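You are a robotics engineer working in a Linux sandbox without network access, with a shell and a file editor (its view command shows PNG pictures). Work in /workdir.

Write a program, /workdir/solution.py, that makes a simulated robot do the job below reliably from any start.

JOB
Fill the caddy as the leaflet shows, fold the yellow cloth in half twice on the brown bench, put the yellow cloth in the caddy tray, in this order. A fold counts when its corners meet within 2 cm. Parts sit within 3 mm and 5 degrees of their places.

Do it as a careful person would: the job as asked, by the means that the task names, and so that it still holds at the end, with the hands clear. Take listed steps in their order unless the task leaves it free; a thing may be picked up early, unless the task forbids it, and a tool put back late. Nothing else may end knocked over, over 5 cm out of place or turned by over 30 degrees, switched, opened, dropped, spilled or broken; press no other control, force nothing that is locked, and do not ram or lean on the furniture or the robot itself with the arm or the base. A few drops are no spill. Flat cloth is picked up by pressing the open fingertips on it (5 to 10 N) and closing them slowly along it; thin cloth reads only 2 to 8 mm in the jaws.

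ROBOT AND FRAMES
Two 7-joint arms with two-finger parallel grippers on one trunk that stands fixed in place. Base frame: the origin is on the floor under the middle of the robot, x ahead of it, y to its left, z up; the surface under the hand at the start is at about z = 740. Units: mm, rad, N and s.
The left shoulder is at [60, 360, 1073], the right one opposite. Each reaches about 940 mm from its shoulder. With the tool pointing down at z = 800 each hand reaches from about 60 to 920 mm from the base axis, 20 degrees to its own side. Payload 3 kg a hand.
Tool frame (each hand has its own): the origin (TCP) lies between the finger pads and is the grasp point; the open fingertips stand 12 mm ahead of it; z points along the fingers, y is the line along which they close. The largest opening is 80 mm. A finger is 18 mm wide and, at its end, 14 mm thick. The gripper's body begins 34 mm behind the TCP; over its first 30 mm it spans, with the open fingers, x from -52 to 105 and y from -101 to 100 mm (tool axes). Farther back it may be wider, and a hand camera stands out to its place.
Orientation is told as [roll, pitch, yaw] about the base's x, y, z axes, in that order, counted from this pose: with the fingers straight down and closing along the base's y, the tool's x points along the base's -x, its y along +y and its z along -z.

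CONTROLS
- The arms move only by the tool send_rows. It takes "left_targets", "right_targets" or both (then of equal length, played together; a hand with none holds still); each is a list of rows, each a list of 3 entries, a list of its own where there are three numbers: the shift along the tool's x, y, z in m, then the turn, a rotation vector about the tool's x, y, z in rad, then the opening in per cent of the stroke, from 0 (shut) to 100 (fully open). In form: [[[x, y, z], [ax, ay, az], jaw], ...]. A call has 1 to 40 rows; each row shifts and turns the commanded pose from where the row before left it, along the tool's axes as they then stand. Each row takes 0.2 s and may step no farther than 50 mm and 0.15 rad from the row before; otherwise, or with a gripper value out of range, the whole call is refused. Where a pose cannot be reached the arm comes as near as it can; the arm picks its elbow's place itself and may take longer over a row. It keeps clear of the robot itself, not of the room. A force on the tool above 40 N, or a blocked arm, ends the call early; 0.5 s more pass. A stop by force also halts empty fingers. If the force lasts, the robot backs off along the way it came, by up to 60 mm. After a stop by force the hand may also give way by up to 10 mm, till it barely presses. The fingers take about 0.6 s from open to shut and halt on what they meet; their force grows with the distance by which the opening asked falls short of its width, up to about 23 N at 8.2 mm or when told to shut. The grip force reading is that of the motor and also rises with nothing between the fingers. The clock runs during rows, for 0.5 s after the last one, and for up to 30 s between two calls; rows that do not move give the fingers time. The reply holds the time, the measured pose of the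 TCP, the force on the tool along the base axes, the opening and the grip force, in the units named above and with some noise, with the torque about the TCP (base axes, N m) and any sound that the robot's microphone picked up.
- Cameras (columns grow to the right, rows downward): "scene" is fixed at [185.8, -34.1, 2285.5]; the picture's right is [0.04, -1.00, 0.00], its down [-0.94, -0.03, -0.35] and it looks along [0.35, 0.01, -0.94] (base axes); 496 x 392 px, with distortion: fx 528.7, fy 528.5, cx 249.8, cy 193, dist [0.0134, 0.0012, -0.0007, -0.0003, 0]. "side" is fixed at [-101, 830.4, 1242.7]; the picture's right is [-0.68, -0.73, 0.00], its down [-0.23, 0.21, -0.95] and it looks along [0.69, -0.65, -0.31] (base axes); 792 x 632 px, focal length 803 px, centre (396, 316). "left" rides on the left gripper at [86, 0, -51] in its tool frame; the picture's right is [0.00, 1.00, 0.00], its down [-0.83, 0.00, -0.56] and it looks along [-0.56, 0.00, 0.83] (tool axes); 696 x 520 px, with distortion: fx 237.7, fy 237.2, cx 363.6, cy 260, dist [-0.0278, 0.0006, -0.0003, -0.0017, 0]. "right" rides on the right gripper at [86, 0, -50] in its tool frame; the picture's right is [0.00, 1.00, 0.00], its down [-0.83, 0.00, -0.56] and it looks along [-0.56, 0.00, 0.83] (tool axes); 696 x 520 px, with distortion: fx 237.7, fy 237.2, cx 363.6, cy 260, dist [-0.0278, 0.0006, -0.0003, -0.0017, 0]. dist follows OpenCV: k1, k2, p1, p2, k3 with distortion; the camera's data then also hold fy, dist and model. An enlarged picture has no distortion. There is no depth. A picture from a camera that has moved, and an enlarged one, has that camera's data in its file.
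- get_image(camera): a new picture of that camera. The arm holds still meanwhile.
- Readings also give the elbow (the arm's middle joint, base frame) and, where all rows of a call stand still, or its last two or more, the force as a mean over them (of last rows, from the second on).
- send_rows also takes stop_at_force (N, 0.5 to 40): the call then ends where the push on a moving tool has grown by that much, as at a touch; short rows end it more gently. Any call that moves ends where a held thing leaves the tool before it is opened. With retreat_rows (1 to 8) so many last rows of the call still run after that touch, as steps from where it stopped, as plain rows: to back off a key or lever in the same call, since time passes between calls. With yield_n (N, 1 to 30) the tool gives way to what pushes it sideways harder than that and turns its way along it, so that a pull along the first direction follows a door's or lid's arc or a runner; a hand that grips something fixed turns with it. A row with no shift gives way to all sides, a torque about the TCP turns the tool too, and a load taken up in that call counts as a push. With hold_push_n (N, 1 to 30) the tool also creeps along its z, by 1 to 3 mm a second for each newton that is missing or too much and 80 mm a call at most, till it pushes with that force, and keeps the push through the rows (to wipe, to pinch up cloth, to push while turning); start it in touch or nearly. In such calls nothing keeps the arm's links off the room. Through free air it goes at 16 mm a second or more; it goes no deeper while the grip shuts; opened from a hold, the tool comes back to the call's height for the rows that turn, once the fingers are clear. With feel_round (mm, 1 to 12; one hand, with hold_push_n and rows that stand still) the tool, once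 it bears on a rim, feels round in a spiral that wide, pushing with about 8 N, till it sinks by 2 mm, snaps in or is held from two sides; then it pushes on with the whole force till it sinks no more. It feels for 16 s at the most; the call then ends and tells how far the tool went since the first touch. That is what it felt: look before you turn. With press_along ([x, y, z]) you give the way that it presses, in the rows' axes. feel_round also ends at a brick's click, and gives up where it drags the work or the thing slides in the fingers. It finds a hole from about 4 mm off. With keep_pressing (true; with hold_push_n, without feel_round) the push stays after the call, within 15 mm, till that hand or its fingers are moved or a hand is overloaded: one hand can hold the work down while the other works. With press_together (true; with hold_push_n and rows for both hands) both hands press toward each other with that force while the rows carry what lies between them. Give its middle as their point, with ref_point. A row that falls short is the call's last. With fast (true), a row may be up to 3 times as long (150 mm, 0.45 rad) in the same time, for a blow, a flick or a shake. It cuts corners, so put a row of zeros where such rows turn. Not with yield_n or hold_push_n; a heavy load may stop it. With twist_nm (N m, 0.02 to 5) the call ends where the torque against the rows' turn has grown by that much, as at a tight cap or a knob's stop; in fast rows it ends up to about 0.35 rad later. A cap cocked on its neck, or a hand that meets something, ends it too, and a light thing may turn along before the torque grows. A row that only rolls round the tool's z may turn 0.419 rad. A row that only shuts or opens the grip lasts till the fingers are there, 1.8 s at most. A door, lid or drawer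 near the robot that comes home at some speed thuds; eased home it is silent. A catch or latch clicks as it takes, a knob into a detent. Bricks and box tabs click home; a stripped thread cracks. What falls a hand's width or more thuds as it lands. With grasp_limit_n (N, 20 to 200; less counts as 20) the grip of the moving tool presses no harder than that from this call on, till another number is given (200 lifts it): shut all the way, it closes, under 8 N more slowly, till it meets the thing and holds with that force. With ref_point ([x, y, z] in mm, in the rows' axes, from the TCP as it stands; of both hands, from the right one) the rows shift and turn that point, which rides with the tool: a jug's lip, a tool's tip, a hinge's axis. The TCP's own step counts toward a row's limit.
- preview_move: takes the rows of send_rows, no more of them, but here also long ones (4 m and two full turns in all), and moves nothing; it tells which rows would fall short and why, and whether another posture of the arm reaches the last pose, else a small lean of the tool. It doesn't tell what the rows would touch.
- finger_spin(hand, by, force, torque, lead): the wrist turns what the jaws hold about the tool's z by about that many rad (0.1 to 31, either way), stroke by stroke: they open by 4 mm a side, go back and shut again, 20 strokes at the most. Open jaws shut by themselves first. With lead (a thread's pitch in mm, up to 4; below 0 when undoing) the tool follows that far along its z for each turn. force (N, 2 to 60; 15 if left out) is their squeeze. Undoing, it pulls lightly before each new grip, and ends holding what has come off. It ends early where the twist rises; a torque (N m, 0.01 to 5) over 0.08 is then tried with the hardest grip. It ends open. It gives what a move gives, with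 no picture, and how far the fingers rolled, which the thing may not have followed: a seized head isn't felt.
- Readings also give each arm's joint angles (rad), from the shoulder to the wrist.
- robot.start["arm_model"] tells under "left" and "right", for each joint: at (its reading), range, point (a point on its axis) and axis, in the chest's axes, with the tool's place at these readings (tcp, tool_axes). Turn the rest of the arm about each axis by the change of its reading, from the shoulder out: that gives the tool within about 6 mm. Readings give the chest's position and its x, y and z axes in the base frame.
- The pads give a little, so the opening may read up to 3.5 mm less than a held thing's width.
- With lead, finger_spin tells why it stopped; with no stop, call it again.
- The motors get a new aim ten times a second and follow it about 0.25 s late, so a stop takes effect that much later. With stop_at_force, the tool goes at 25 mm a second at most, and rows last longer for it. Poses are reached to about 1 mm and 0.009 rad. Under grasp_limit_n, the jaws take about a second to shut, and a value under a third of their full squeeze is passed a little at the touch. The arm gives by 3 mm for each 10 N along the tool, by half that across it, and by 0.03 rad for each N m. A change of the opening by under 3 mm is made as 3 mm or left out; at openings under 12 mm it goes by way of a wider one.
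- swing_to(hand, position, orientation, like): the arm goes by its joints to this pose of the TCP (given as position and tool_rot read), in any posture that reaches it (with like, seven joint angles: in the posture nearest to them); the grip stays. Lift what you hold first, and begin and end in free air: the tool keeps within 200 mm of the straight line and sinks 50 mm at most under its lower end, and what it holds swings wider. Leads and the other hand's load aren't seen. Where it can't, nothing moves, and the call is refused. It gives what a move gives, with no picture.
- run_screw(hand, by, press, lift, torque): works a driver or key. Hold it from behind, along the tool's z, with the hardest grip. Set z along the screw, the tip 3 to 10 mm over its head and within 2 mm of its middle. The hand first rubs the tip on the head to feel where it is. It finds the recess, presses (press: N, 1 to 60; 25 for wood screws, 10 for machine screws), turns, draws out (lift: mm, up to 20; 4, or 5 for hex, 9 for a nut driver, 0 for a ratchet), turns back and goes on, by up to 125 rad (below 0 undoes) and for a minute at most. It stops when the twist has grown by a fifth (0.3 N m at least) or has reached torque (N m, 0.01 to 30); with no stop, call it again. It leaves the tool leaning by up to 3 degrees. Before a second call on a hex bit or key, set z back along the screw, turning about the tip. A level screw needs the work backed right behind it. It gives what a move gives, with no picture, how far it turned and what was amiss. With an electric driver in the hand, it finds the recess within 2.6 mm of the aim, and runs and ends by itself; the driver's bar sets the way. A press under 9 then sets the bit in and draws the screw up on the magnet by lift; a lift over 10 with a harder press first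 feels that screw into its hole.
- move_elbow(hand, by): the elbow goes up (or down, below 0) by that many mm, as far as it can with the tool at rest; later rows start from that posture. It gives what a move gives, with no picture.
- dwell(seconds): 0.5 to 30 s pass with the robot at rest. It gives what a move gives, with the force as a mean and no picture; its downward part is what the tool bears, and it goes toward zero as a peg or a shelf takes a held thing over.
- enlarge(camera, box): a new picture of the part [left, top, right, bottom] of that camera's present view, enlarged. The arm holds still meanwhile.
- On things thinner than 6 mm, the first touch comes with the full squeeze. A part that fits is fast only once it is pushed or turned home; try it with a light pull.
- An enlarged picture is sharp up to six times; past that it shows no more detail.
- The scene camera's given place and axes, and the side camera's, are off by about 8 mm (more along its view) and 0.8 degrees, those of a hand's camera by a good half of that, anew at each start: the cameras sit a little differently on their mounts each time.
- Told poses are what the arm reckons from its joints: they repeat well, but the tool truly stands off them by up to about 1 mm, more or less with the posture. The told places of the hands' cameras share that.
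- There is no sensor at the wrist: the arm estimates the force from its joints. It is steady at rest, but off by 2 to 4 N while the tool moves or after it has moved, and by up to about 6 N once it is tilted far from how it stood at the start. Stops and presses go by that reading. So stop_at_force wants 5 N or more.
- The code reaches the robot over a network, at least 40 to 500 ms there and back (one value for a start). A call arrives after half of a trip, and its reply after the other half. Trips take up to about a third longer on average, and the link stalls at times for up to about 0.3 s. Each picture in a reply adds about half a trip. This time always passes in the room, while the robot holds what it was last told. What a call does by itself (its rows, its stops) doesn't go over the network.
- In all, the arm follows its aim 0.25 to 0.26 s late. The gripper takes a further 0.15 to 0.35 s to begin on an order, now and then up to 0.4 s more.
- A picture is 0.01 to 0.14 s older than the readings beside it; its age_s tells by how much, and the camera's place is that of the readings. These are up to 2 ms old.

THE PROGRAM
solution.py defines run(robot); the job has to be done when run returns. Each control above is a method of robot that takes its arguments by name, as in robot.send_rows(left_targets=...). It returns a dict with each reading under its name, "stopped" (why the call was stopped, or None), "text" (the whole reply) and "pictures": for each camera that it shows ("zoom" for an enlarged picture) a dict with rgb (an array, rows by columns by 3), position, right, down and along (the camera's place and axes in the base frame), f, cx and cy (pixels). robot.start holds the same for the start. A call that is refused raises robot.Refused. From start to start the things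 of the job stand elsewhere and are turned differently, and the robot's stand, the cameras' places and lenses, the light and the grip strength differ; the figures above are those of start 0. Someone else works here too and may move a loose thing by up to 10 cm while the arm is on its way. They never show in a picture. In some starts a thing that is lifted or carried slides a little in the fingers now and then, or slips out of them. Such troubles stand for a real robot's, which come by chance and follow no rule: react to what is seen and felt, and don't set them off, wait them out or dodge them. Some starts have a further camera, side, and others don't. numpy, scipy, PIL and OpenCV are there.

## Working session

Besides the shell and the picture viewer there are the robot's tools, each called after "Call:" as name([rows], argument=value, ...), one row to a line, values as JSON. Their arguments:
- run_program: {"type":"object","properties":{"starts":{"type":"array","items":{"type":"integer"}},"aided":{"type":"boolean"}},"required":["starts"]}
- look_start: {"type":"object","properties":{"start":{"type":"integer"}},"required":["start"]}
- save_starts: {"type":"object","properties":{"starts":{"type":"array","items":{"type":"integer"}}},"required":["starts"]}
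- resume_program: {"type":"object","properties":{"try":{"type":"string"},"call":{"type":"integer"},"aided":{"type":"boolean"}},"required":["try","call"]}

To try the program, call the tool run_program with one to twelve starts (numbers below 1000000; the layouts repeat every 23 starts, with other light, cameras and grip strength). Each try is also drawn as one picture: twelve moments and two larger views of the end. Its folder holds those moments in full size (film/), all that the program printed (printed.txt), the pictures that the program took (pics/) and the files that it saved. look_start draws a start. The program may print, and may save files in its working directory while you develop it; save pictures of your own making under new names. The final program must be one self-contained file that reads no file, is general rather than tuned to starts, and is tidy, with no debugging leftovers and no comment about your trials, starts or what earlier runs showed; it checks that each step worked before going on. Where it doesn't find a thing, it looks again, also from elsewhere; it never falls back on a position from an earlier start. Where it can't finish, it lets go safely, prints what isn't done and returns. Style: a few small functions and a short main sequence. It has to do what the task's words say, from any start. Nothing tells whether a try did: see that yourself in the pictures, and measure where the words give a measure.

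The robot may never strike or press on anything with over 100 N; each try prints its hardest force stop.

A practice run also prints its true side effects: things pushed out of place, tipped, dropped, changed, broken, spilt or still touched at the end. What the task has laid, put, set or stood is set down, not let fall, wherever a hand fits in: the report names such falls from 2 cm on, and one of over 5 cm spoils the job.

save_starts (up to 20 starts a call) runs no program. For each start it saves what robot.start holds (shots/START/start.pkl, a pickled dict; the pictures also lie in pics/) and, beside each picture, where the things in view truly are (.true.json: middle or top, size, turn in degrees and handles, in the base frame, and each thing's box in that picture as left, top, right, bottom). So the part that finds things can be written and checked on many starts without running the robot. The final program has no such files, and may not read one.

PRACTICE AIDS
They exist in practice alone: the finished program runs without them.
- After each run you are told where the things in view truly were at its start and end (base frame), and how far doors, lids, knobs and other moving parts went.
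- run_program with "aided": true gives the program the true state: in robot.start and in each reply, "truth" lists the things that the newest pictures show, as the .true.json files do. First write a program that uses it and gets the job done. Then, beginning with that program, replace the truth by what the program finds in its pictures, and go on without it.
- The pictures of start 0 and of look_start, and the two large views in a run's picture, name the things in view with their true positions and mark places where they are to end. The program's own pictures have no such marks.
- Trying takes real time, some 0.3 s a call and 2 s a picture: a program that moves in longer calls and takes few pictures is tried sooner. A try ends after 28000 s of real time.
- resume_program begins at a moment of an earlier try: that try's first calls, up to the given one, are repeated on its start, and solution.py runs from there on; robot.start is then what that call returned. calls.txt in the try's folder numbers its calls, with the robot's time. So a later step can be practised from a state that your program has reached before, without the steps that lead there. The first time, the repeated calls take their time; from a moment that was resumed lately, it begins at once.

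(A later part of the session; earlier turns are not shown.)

View /workdir/dev/m.png

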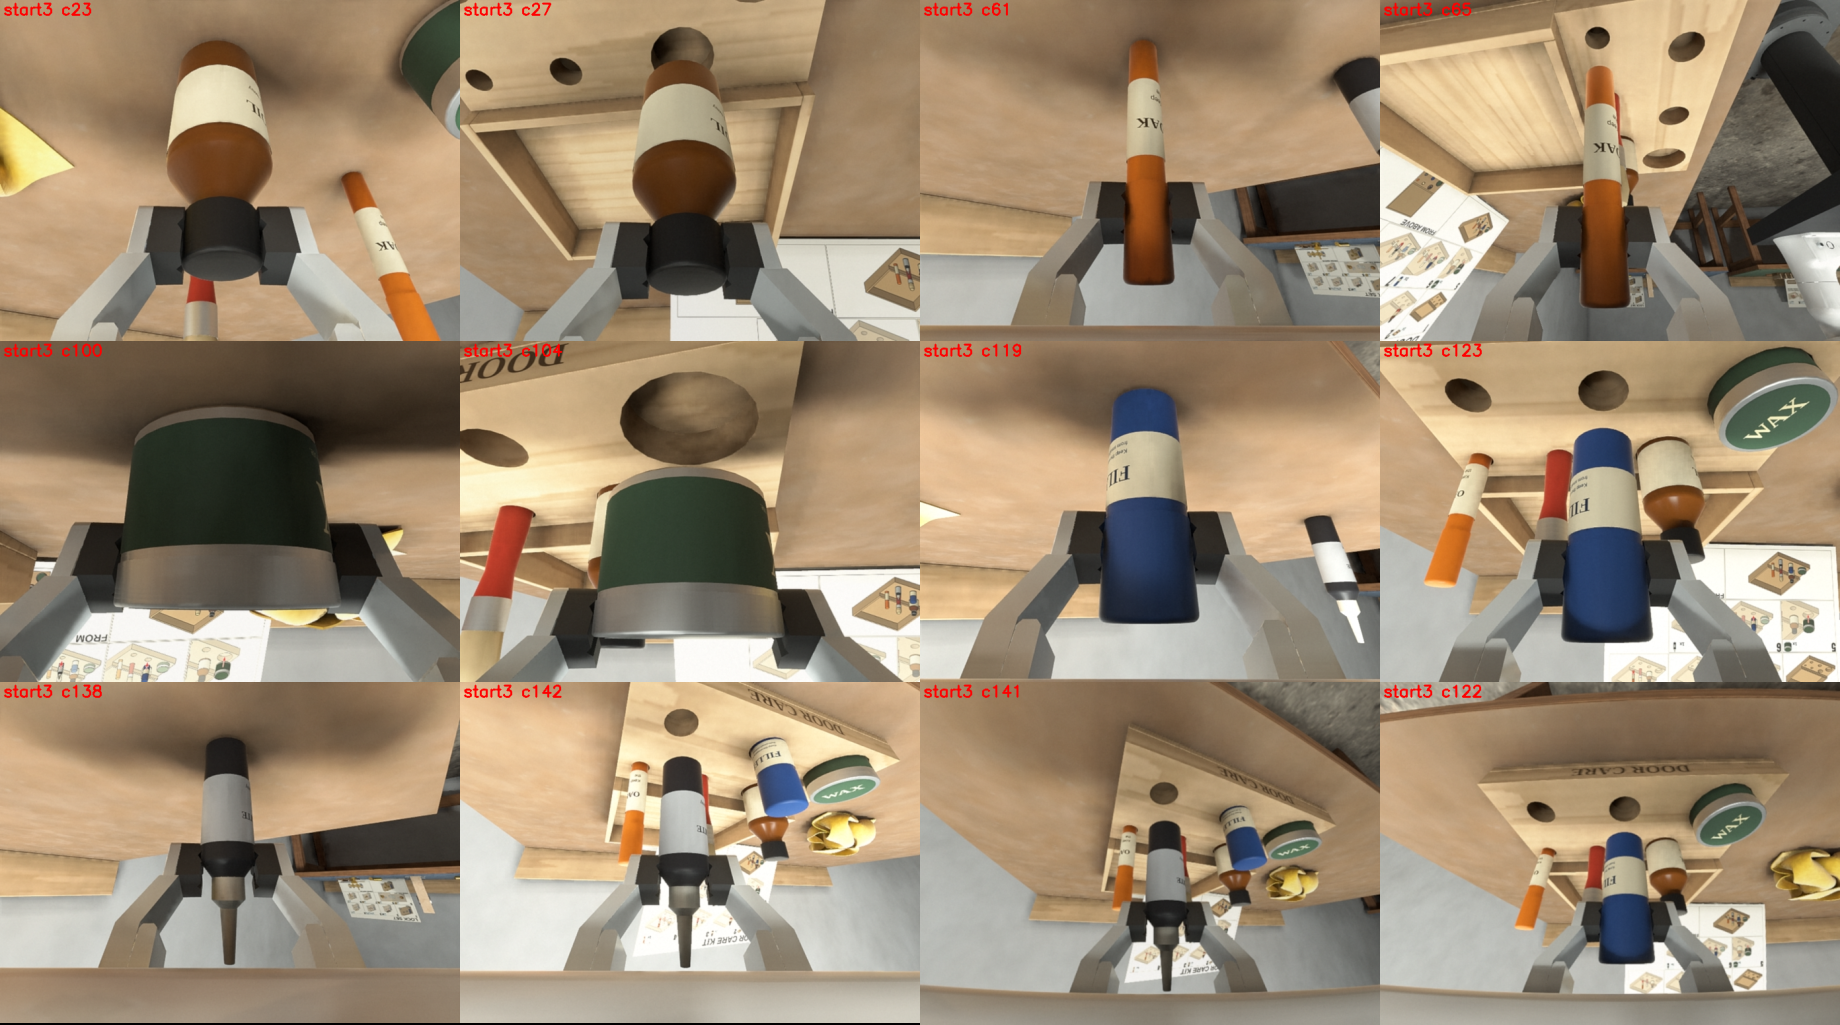

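```bash
cd /workdir; cat dev/core.py
```

```text
from functools import cached_property
from itertools import islice, permutations, product

import cv2
import numpy as np
from scipy.ndimage import gaussian_filter1d, maximum_filter1d, minimum_filter1d
from scipy.optimize import least_squares
from scipy.spatial.transform import Rotation

HANDS = ("left", "right")
SIDE = {"left": 1, "right": -1}
DOWN = np.diag([-1.0, 1.0, -1.0])
UP = np.array([0.0, 0.0, 1.0])
LEVEL = np.eye(3)
BENCH = 740.0


class Trouble(Exception):
    """A step could not be completed."""


# ---------------------------------------------------------------- geometry

def vec(*a):
    return np.array(a, float)


def at(xy, z):
    return vec(xy[0], xy[1], z)


def norm(v):
    return np.linalg.norm(v, axis=-1)


def unit(v):
    return v / (norm(v)[..., None] + 1e-12)


def turn(rotvec):
    return Rotation.from_rotvec(rotvec).as_matrix()


def circle(n):
    a = np.arange(n) * 2 * np.pi / n
    return np.column_stack([np.cos(a), np.sin(a), 0 * a])


def grid(xs, ys):
    return np.stack(np.meshgrid(xs, ys, [0.0], indexing="ij"), -1).reshape(-1, 3)


def square(span, step):
    return grid(*[np.arange(-span, span + step / 2, step)] * 2)


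def aim(yaw=0.0, tilt=0.0):
    """Tool axes with the fingers leaning forward by tilt, then turned about the vertical by yaw."""
    return turn(yaw * UP) @ turn([0, -tilt, 0]) @ DOWN


def yaw_of(hand, axes):
    """The tool's yaw, counted on the side to which this wrist can turn."""
    middle = -0.9 * SIDE[hand]
    return (np.arctan2(-axes[0, 1], axes[1, 1]) - middle + np.pi) % (2 * np.pi) - np.pi + middle


def shoulder(hand):
    return vec(60, 360 * SIDE[hand], 1073)


def bearing(hand, point):
    d = point[:2] - shoulder(hand)[:2]
    return np.arctan2(d[1], d[0])


def spare_reach(hand, point, axes):
    """How many mm the arm could still stretch at this pose."""
    d = point - 207 * axes[:, 2] - shoulder(hand)
    along = d @ axes[:, 2]
    return 715 - np.hypot(along, np.sqrt(d @ d - along ** 2) - 88)


def within_reach(hand, position, axes):
    """The pose, drawn toward the shoulder as far as the arm needs."""
    while spare_reach(hand, position, axes) < 25:
        position = position + 10 * unit(shoulder(hand) - position + [0, 0, -200]) * [1, 1, 0.1]
    return position, axes


# Balls (x, y, z, radius) that fill a hand and its wrist, in tool axes.
HAND_BALLS = vec((0, 0, -8, 22), *[(0, y, -66, 42) for y in (-66, -33, 0, 33, 66)], (60, 0, -75, 35), (100, 0, -75, 38),
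                 *[(0, 0, z, 58) for z in (-130, -180, -230)])


def room_between(one, another):
    """The distance between two hands, each given as (position, axes)."""
    a, b = (position + HAND_BALLS[:, :3] @ axes.T for position, axes in (one, another))
    return (norm(a[:, None] - b) - HAND_BALLS[:, 3] - HAND_BALLS[:, 3:]).min()


# ---------------------------------------------------------------- cameras

def sample(image, pixels):
    """Interpolated values of an image at pixels of any shape; zero outside it."""
    flat = pixels.reshape(-1, 2)
    padded = np.zeros((len(flat) // 1000 * 1000 + 1000, 2), np.float32)
    padded[:len(flat)] = flat
    out = cv2.remap(image, padded.reshape(-1, 1000, 2), None, cv2.INTER_LINEAR)
    return out.reshape((-1,) + image.shape[2:])[:len(flat)].reshape(pixels.shape[:-1] + image.shape[2:])


class View:
    """A picture with its camera model; mount is the correction of the camera's told place."""

    def __init__(self, picture, mount=np.zeros(6), hand=None, tool=None):
        self.picture, self.hand, self.tool = picture, hand, tool
        self.rgb = picture["rgb"]
        self.focal = vec(picture["f"], picture.get("fy", picture["f"]))
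        self.centre = vec(picture["cx"], picture["cy"])
        self.dist = np.asarray(picture.get("dist", np.zeros(5)), float)
        self.maps = {}
        self.remount(mount)

    def remount(self, mount):
        told = np.column_stack([self.picture[k] for k in ("right", "down", "along")])
        self.axes = told @ turn(mount[3:])
        self.eye = self.picture["position"] + told @ mount[:3]

    def pixels(self, points):
        c = (np.asarray(points, float) - self.eye) @ self.axes
        x, y = (np.clip(c[..., k] / np.maximum(c[..., 2], 1e-3), -2.2, 2.2) for k in (0, 1))
        k1, k2, p1, p2, k3 = self.dist
        s = x * x + y * y
        g = 1 + s * (k1 + s * (k2 + s * k3))
        u = x * g + 2 * p1 * x * y + p2 * (s + 2 * x * x)
        v = y * g + p1 * (s + 2 * y * y) + 2 * p2 * x * y
        return np.stack([u, v], -1) * self.focal + self.centre

    def rays(self, pixels):
        n = (np.asarray(pixels, float).reshape(-1, 1, 2) - self.centre) / self.focal
        n = cv2.undistortPoints(n, LEVEL, self.dist)[:, 0]
        return np.column_stack([n, np.ones(len(n))]) @ self.axes.T

    def on_level(self, pixels, z):
        d = self.rays(pixels)
        return self.eye + d * ((z - self.eye[2]) / d[:, 2])[:, None]

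    def shows(self, pixels):
        return sample(self.open, pixels) > 0.99

    @cached_property
    def open(self):
        """One where the view is not blocked by the hand's own fingers and body."""
        mask = np.ones(self.rgb.shape[:2], np.uint8)
        if self.tool:
            position, axes, gap = self.tool
            finger = [(x, gap / 2 + y, z) for x in (-12, 12) for y, z in ((-2, 15), (17, 15), (-2, -12), (8, -34), (42, -34))]
            body = [(x, y, z) for x, z in ((-40, -32), (22, -32), (22, -60)) for y in (-110, 110)]
            for part in (vec(*finger), vec(*finger) * [1, -1, 1], vec(*body)):
                cv2.fillConvexPoly(mask, cv2.convexHull(self.pixels(position + part @ axes.T).astype(np.int32)), 0)
        return mask.astype(np.float32)

    @cached_property
    def soft(self):
        return cv2.GaussianBlur(self.rgb.astype(np.float32), (0, 0), 0.7)

    @cached_property
    def tint(self):
        """Colours relative to the bench's: log ratios red/green and blue/green, and log brightness."""
        px = self.pixels(grid(np.arange(540, 1000, 8), np.arange(-320, 320, 8) + np.clip(self.eye[1], -200, 200)) + BENCH * UP)
        rgb = sample(self.soft, px[self.shows(px)]) + 1
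        warm = (rgb[:, 0] > 1.1 * rgb[:, 2]) & (rgb[:, 0] < 2 * rgb[:, 2])
        bench = np.median(rgb[warm], 0) if warm.sum() > 20 else vec(170, 140, 120)
        f = np.log((self.soft + 12) / (bench + 12))
        return np.stack([f[..., 0] - f[..., 1], f[..., 2] - f[..., 1], f.mean(-1)], -1).astype(np.float32)

    def edges(self, points, across, reach, brighter=False):
        """Finds the strongest edge within reach (mm) across each point.

        Returns which were found, and for these the normal of the plane through the eye and the edge, in camera axes."""
        pixel = norm(points - self.eye)[:, None] / self.focal[0]
        t = np.linspace(-1, 1, 61) * (reach + 3 * pixel)
        px = self.pixels(points[:, None] + t[..., None] * across[:, None])
        slope = np.gradient(np.sqrt(sample(self.soft, px)), axis=1) / ((t[:, 1:2] - t[:, :1]) / pixel)[..., None]
        strength = np.maximum(slope.sum(2), 0) / 1.7 if brighter else norm(slope)
        best = np.argmax(strength * (np.abs(t) <= reach + pixel), 1)[:, None]
        peak, where = np.take_along_axis(strength, best, 1), np.take_along_axis(t, best, 1)
        weight = np.maximum(strength - 0.6 * peak, 0) * (np.abs(t - where) < 2 * pixel) + 1e-9
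        ray = unit(points + across * ((t * weight).sum(1) / weight.sum(1))[:, None] - self.eye)
        found = (peak[:, 0] > 0.2) & self.shows(px[:, 10]) & self.shows(px[:, -11])
        return found, unit(across - ray * (across * ray).sum(1)[:, None])[found] @ self.axes

    def miss(self, points, planes):
        """How far (mm) the points lie off the planes that edges gave."""
        return (((points - self.eye) @ self.axes) * planes).sum(1)


# ---------------------------------------------------------------- the robot

class Bot:
    """Absolute moves and calibrated views on top of the robot's controls."""

    def __init__(self, robot):
        self.robot = robot
        self.state = dict(robot.start)
        self.jaw = {h: min(80.0, self.gap(h)) for h in HANDS}
        self.mount = {h: np.zeros(6) for h in HANDS}
        self.first = {}
        for h in HANDS:
            picture = self.state["pictures"].get(h) or self.call("get_image", camera=h)["pictures"][h]
            self.first[h] = View(picture), self.pos(h), self.rot(h)

    def call(self, name, **args):
        reply = getattr(self.robot, name)(**args)
        self.state.update(reply)
        return reply

    def pos(self, hand):
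        return vec(*self.state[hand + "_position"])

    def rot(self, hand):
        return Rotation.from_euler("xyz", self.state[hand + "_tool_rot"]).as_matrix() @ DOWN

    def gap(self, hand):
        return self.state[hand + "_finger_gap"]

    def force(self, hand):
        return vec(*self.state[hand + "_ft_force"])

    def look(self, hand, points=None):
        """A picture of the hand's camera: whole, or enlarged to the given points."""
        if points is None:
            picture = self.call("get_image", camera=hand)["pictures"][hand]
        else:
            picture = self.call("enlarge", camera=hand, box=self.box_round(hand, points))["pictures"]["zoom"]
        return View(picture, self.mount[hand], hand, (self.pos(hand), self.rot(hand), self.gap(hand)))

    def box_round(self, hand, points):
        """The part of the hand camera's present view that holds the points, worked out from its first picture."""
        view, position, axes = self.first[hand]
        view.remount(self.mount[hand])
        size = vec(*view.rgb.shape[1::-1])
        px = np.clip(view.pixels(position + (points - self.pos(hand)) @ self.rot(hand) @ axes.T), 0, size)
        half = size / 2 * np.clip((np.ptp(px, axis=0) / size).max() * 1.1, 1 / 5, 0.9)
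        middle = np.clip((px.min(0) + px.max(0)) / 2, half, size - half)
        return [int(round(v)) for v in np.r_[middle - half, middle + half]]

    def rows(self, paths, step, spin):
        """Rows for {hand: [(position, axes, opening in mm), ...]}; None keeps a value."""
        now = {h: (self.pos(h), self.rot(h), self.jaw[h]) for h in paths}
        rows = {h: [] for h in paths}
        for k in range(max(map(len, paths.values()))):
            legs, n = {}, 1
            for h, path in paths.items():
                goal = path[min(k, len(path) - 1)]
                (p0, r0, _), now[h] = now[h], tuple(a if b is None else b for a, b in zip(now[h], goal))
                p, r, _ = now[h]
                yaw = yaw_of(h, r) - yaw_of(h, r0)
                lean = Rotation.from_matrix(r0.T @ turn(-yaw * UP) @ r).as_rotvec()
                legs[h] = p - p0, r0, yaw, lean
                n = max(n, int(np.ceil(max(norm(p - p0) / step, (abs(yaw) + norm(lean)) / spin))))
            for h, (shift, r0, yaw, lean) in legs.items():
                axes = [turn(yaw * t * UP) @ r0 @ turn(lean * t) for t in np.arange(n + 1) / n]
                rows[h] += [[(a.T @ shift / n / 1000).tolist(), Rotation.from_matrix(a.T @ b).as_rotvec().tolist(),
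                             float(now[h][2]) / 0.8] for a, b in zip(axes, axes[1:])]
        return rows

    def keeps_apart(self, rows):
        """Whether the rows leave room between the hands."""
        poses = {h: (self.pos(h), self.rot(h)) for h in HANDS}
        least = min(room_between(*poses.values()) - 2, 10)
        for step in zip(*rows.values()):
            for h, (shift, spin, _) in zip(rows, step):
                poses[h] = poses[h][0] + poses[h][1] @ shift * 1000, poses[h][1] @ turn(spin)
            if room_between(*poses.values()) < least:
                return False
        return True

    def reaches(self, paths):
        """Whether the hands could follow these paths."""
        rows = self.rows(paths, 120, 0.4)
        return self.keeps_apart(rows) and "every row is in reach" in self.robot.preview_move(
            **{h + "_targets": r[:40] for h, r in rows.items()})["text"]

    def play(self, rows, **options):
        if not self.keeps_apart(rows):
            raise Trouble("the hands would meet")
        for i in range(0, max(map(len, rows.values())), 40):
            part = {h: r[i:i + 40] for h, r in rows.items()}
            reply = self.call("send_rows", **{h + "_targets": r for h, r in part.items()}, **options)
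            self.jaw.update({h: r[-1][2] * 0.8 for h, r in part.items()})
            if reply["stopped"]:
                return reply["stopped"]

    def both(self, paths, step=45.0, spin=0.145, **options):
        """Moves the hands together; returns why the move was stopped, if it was."""
        return self.play(self.rows(paths, step, spin), **options)

    def move(self, hand, *path, **options):
        return self.both({hand: path}, **options)

    def grip(self, hand, opening, **options):
        return self.play({hand: [[[0, 0, 0], [0, 0, 0], opening / 0.8]]}, **options)

    def swing(self, hand, position, axes, like):
        """Goes to a pose in the arm's posture nearest to the given joint angles."""
        angles = Rotation.from_matrix(axes @ DOWN).as_euler("xyz")
        try:
            self.call("swing_to", hand=hand, position=position.tolist(), orientation=angles.tolist(), like=like)
        except self.robot.Refused as refusal:
            log("REFUSED", refusal)
            self.move(hand, (position, axes, None))

    def settle(self, hand, position, axes, within=0.4):
        """Corrects the remaining error of a pose."""
        for _ in range(3):
            if norm(self.pos(hand) - position) > within or norm((self.rot(hand) - axes).ravel()) > 0.012:
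                self.move(hand, (position, axes, None), step=20)
```

```bash
cd /workdir; cat dev/items.py
```

```text
# ---------------------------------------------------------------- the parts and the caddy

# Mean and spread of each colour, as View.tint gives it.
COLOURS = {
    "amber": ((0.26, -0.35, -0.80), (0.13, 0.19, 0.33)), "cream": ((-0.09, 0.04, 0.15), (0.05, 0.06, 0.28)),
    "black": ((-0.13, 0.16, -0.90), (0.08, 0.09, 0.50)), "bristle": ((-0.07, -0.03, 0.20), (0.04, 0.06, 0.25)),
    "metal": ((-0.16, 0.16, 0.05), (0.06, 0.08, 0.32)), "red": ((0.75, -0.05, -0.65), (0.25, 0.12, 0.35)),
    "orange": ((0.33, -0.52, -0.30), (0.14, 0.24, 0.38)), "green": ((-0.38, 0.03, -0.45), (0.13, 0.09, 0.45)),
    "blue": ((-0.47, 0.60, -0.35), (0.17, 0.20, 0.45)), "white": ((-0.16, 0.15, 0.38), (0.06, 0.07, 0.22)),
}
BLOCK = BENCH + 28
SEAT = BENCH + 8


def likeness(view, colour):
    """A map of how much each pixel looks like the colour."""
    if colour not in view.maps:
        mean, spread = COLOURS[colour]
        view.maps[colour] = (np.exp(-(((view.tint - mean) / spread) ** 2).sum(2) / 3) * view.open).astype(np.float32)
    return view.maps[colour]


def round_the_axis(z, r, ways):
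    """Points (or directions) with the given heights and radii, each in all the level ways."""
    return (z[:, None, None] * UP + r[:, None, None] * ways).reshape(-1, 3)


def across_rings(points, eye):
    """The outward way across the pictures of circles round the z axis."""
    way = unit(np.cross(np.cross(UP, points), points - eye))
    return way * np.sign((way[:, :2] * points[:, :2]).sum(1))[:, None]


class Part:
    """A solid of revolution. outline lists (height, radius, colour of the piece that ends there) from the foot up."""

    brighter = False

    def __init__(self, name, hole, hold, outline):
        self.name, self.hole, self.bore, self.hold = name, vec(*hole[:2], 0), hole[2], hold
        self.corners = vec((0, 0), *[o[:2] for o in outline])
        colours = np.array([o[2] for o in outline])
        steps = np.diff(self.corners, axis=0)
        self.faces = unit(steps[:, ::-1] * [-1, 1])
        self.banded = colours[1:] != colours[:-1]
        counts = np.ceil(norm(steps) / 8).astype(int) * (norm(steps) > 2)
        piece = np.repeat(np.arange(len(steps)), counts)
        share = np.concatenate([(np.arange(n) + 0.5) / max(n, 1) for n in counts])
        self.z, self.r = (self.corners[piece] + share[:, None] * steps[piece]).T
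        self.nz, self.nr = self.faces[piece].T
        self.points, self.normals = round_the_axis(self.z, self.r, circle(14)), round_the_axis(self.nz, self.nr, circle(14))
        self.areas = np.repeat(self.r * norm(steps)[piece] / counts[piece], 14)
        self.colours = np.repeat(colours[piece], 14)
        self.height, self.radius = self.corners.max(0)
        self.width = 2 * self.r[np.abs(self.z - hold) < 11].max()
        self.opening = min(80, self.width + 24)

    def scores(self, view, foot, shifts, axes=LEVEL):
        """How well the picture's colours agree with the part at each shift from foot."""
        points, normals = foot + self.points @ axes.T, self.normals @ axes.T
        facing = (normals * unit(view.eye - points)).sum(1)
        weight = self.areas * facing * (facing > 0.3) * (points[:, 2] > BLOCK * (foot[2] == SEAT))
        total, shares = np.zeros(len(shifts)), 1e-9
        for colour in set(self.colours[weight > 0]):
            alike, mine = likeness(view, colour), self.colours == colour
            inside, rim = mine & (weight > 0), mine & (np.abs(facing) < 0.25) & (self.areas > 12)
            share = np.sqrt(weight[inside].sum())
            total += sample(alike, view.pixels(shifts[:, None] + points[inside])) @ weight[inside] / share
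            if rim.any():
                total -= share * sample(alike, view.pixels(shifts[:, None] + points[rim] + 4 * normals[rim])).mean(1)
            shares += share
        return total / shares

    def contour(self, eye):
        """Points on the flanks, rims and colour borders that show from eye, and the ways across them (own axes)."""
        cos = (self.r - self.nz * (eye[2] - self.z) / (self.nr + 1e-9)) / (norm(eye[:2]) + 1e-9)
        on = np.abs(cos) < 0.9
        angle = np.arctan2(eye[1], eye[0]) + np.arccos(cos[on])[:, None] * [-1, 1]
        ways = np.stack([np.cos(angle), np.sin(angle), 0 * angle], -1)
        rims = round_the_axis(*self.corners[1:-1].T, circle(32))
        below, above = ((round_the_axis(*f.T, circle(32)) * unit(eye - rims)).sum(1) for f in (self.faces[:-1], self.faces[1:]))
        bend = self.faces[1:, 0] * self.faces[:-1, 1] - self.faces[1:, 1] * self.faces[:-1, 0]
        rims = rims[(below * above < 0) & np.repeat(bend > 0.4, 32) | (np.minimum(below, above) > 0.3) & np.repeat(self.banded, 32)]
        return (np.vstack([round_the_axis(self.z[on], self.r[on], ways), rims]),
                np.vstack([round_the_axis(self.nz[on], self.nr[on], ways), across_rings(rims, eye)]))

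    def box(self, foot, axes=LEVEL, margin=8):
        return foot + np.vstack([(self.radius + margin) * circle(8) + z * UP for z in (-margin, self.height + margin)]) @ axes.T


class Hole:
    """The rim of a part's hole; it is looked for and measured like a part."""

    brighter = True

    def __init__(self, radius):
        self.radius = radius

    def scores(self, view, centre, shifts):
        inner, outer = (view.pixels(centre + shifts[:, None] + (self.radius + d) * circle(20)) for d in (-2.2, 2.2))
        step = (sample(view.tint[..., 2], outer) - sample(view.tint[..., 2], inner)) * view.shows(outer) * view.shows(inner)
        return np.clip(step / 0.3, -1, 1).mean(1) - 0.3

    def contour(self, eye):
        return self.radius * circle(48), across_rings(self.radius * circle(48), eye)


# In the leaflet's order: the hole's place from the caddy's middle with its radius, the height to grip at, the outline.
PARTS = [
    Part("oil bottle", (-78, 40, 20.45), 96, [
        (0, 19.7, "amber"), (23.2, 20.4, "amber"), (60.3, 20.4, "cream"), (65.4, 19.8, "amber"), (83.5, 10, "amber"),
        (83.6, 12.1, "black"), (100, 11.8, "black"), (100, 0, "black")]),
    Part("wax brush", (-76, -40, 10.45), 96, [
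        (0, 9.8, "red"), (31, 9.9, "red"), (58.5, 7.9, "red"), (74.5, 9.8, "red"), (74.6, 10.4, "metal"), (92.3, 10.4, "metal"),
        (108, 11.5, "bristle"), (118.3, 9.2, "bristle"), (121, 0, "bristle")]),
    Part("touch-up pen", (-76.2, -103, 8.4), 92, [
        (0, 7.9, "orange"), (28.9, 8.3, "orange"), (70.4, 8.4, "cream"), (78.7, 8.6, "orange"), (111.6, 8.5, "orange"),
        (111.6, 0, "orange")]),
    Part("wax tin", (-135.8, 85, 27.45), 36, [
        (0, 26.3, "metal"), (3.7, 27.2, "metal"), (31.6, 27, "green"), (42.6, 27.5, "metal"), (43, 24.1, "metal"), (43, 0, "green")]),
    Part("filler stick", (-138.9, -5, 14.5), 60, [
        (0, 13.9, "blue"), (21.1, 14.4, "blue"), (46.3, 14.6, "cream"), (77.3, 14.5, "blue"), (77.3, 0, "blue")]),
    Part("graphite puffer", (-139.1, -84.8, 12.5), 66, [
        (0, 11.8, "black"), (23.1, 12.3, "black"), (55.3, 12.5, "metal"), (62.3, 11.7, "black"), (68.3, 7.2, "black"),
        (76.5, 7.1, "white"), (79, 3.8, "white"), (96, 2, "white"), (96, 0, "white")]),
]
HOLE = {part: Hole(part.bore) for part in PARTS}
SEEN = 0.25


def fit(residuals, start):
    return least_squares(residuals, start, loss="soft_l1", f_scale=0.2).x


def search(thing, view, place, span, step=2.0):
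    """The best place for a standing part or a hole within span of place, and its score."""
    shifts = square(span, step)
    scores = thing.scores(view, place, shifts)
    return place + shifts[scores.argmax()], scores.max()


def sight(thing, view, place, reach, axes=LEVEL):
    """The thing's own edge points that the view shows, and the planes in which it shows them."""
    points, across = thing.contour((view.eye - place) @ axes)
    found, planes = view.edges(place + points @ axes.T, across @ axes.T, reach, thing.brighter)
    return points[found], planes


def refine(thing, view, place):
    """Fits a standing part or a hole to the edges near its place."""
    for reach in (2.5, 1.2, 0.7):
        points, planes = sight(thing, view, place, reach)
        place = place + at(fit(lambda d: np.r_[view.miss(place + at(d, 0) + points, planes), 0.1 * d], np.zeros(2)), 0)
    return place


def fit_pose(part, view, foot, axes, spread):
    """Fits a part's foot and axes to its edges. spread: how far they may shift (mm) and turn (rad) along their axes."""
    def pose(x):
        turned = axes @ turn(at(x[3:] * spread[3:], 0))
        return foot + axes @ (x[:3] * spread[:3]) + part.hold * (axes - turned)[:, 2], turned

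    def residuals(x):
        place, turned = pose(x)
        return np.r_[view.miss(place + points @ turned.T, planes), 0.25 * x]

    x = np.zeros(5)
    for reach in (3, 2, 1.2, 0.7):
        points, planes = sight(part, view, pose(x)[0], reach, pose(x)[1])
        x = fit(residuals, x)
    return pose(x)


def fit_caddy(views, free, middle, axes):
    """Fits the caddy's middle and axes to the rims of its free holes."""
    def residuals(x):
        turned = turn(x[3] / 100 * UP) @ axes
        misses = [view.miss(middle + x[:3] + turned @ p.hole + points, planes) for view, p, points, planes in rims]
        return np.concatenate(misses + [x * [0.05, 0.05, 0.5, 0.5]])

    x = np.zeros(4)
    for reach in (2.5, 1.2, 0.6):
        rims = [(view, p, *sight(HOLE[p], view, middle + x[:3] + turn(x[3] / 100 * UP) @ axes @ p.hole, reach)) for view in views for p in free]
        x = fit(residuals, x)
    return middle + x[:3], turn(x[3] / 100 * UP) @ axes


def scan_for(part, views):
    """Searches the whole bench for a standing part; returns its foot and the score."""
    best = None, -1.0
    for view in views:
        for tile in grid(np.arange(580, 1000, 100), np.arange(-800, 900, 100)) + BENCH * UP:
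            if norm((tile - view.eye)[:2]) < 560 and view.shows(view.pixels(tile + square(50, 50))).any():
                best = max(best, search(part, view, tile, 50, 5 if part.radius < 15 else 8.3), key=lambda b: b[1])
    return best


def scan_for_caddy(views, free):
    """Searches for the pattern of the free holes; returns the caddy's middle, its axes and the score."""
    xs, ys = np.arange(400, 1100, 2.0), np.arange(-1000, 500, 2.0)
    best = None, None, -1.0
    for view in views:
        px = view.pixels(grid(xs, ys).reshape(len(xs), -1, 3) + BLOCK * UP)
        light, shown = sample(view.tint[..., 2], px), view.shows(px)
        rims = {}
        for part in free:
            rims[part] = 0
            for c in circle(16)[:, :2]:
                inner, outer = (np.rint(-c * (part.bore + d) / 2).astype(int) for d in (-3.5, 3.5))
                step = (np.roll(light, outer, (0, 1)) - np.roll(light, inner, (0, 1))) * np.roll(shown, outer, (0, 1))
                rims[part] = rims[part] + np.clip(step / 0.3, -1, 1) * np.roll(shown, inner, (0, 1)) / 16
        for yaw in np.radians(np.arange(-40, 41, 2)):
            axes = turn(yaw * UP)
            total = sum(np.roll(rims[p], np.rint(-axes @ p.hole / 2).astype(int)[:2], (0, 1)) for p in free) / len(free)
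            i, j = np.unravel_index(total.argmax(), total.shape)
            best = max(best, (vec(xs[i], ys[j], BLOCK), axes, total[i, j] - 0.3 - 0.02 * abs(yaw)), key=lambda b: b[2])
    return best


def calibrate(views, places):
    """Solves for both hand cameras' mounts and for the places of the things that their views show."""
    sightings = []
    for view in views:
        for thing, place in places.items():
            if norm(place - view.eye) < 480:
                found, score = search(thing, view, place, 22)
                if score > SEEN:
                    sightings.append((view, thing, *sight(thing, view, refine(thing, view, found), 0.7)))
    things, spread = list(places), vec(4, 4, 4, 0.007, 0.007, 0.007)

    def unpack(x):
        return ({h: x[6 * k:6 * k + 6] * spread for k, h in enumerate(HANDS)},
                {t: places[t] + at(x[12 + 2 * k:], 0) for k, t in enumerate(things)})

    def residuals(x):
        mounts, where = unpack(x)
        for view in views:
            view.remount(mounts[view.hand])
        misses = [view.miss(where[thing] + points, planes) for view, thing, points, planes in sightings]
        return np.concatenate(misses + [x[:12], x[12:] / 20])

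    mounts, where = unpack(fit(residuals, np.zeros(12 + 2 * len(things))))
    for view in views:
        view.remount(mounts[view.hand])
    return mounts, where
```

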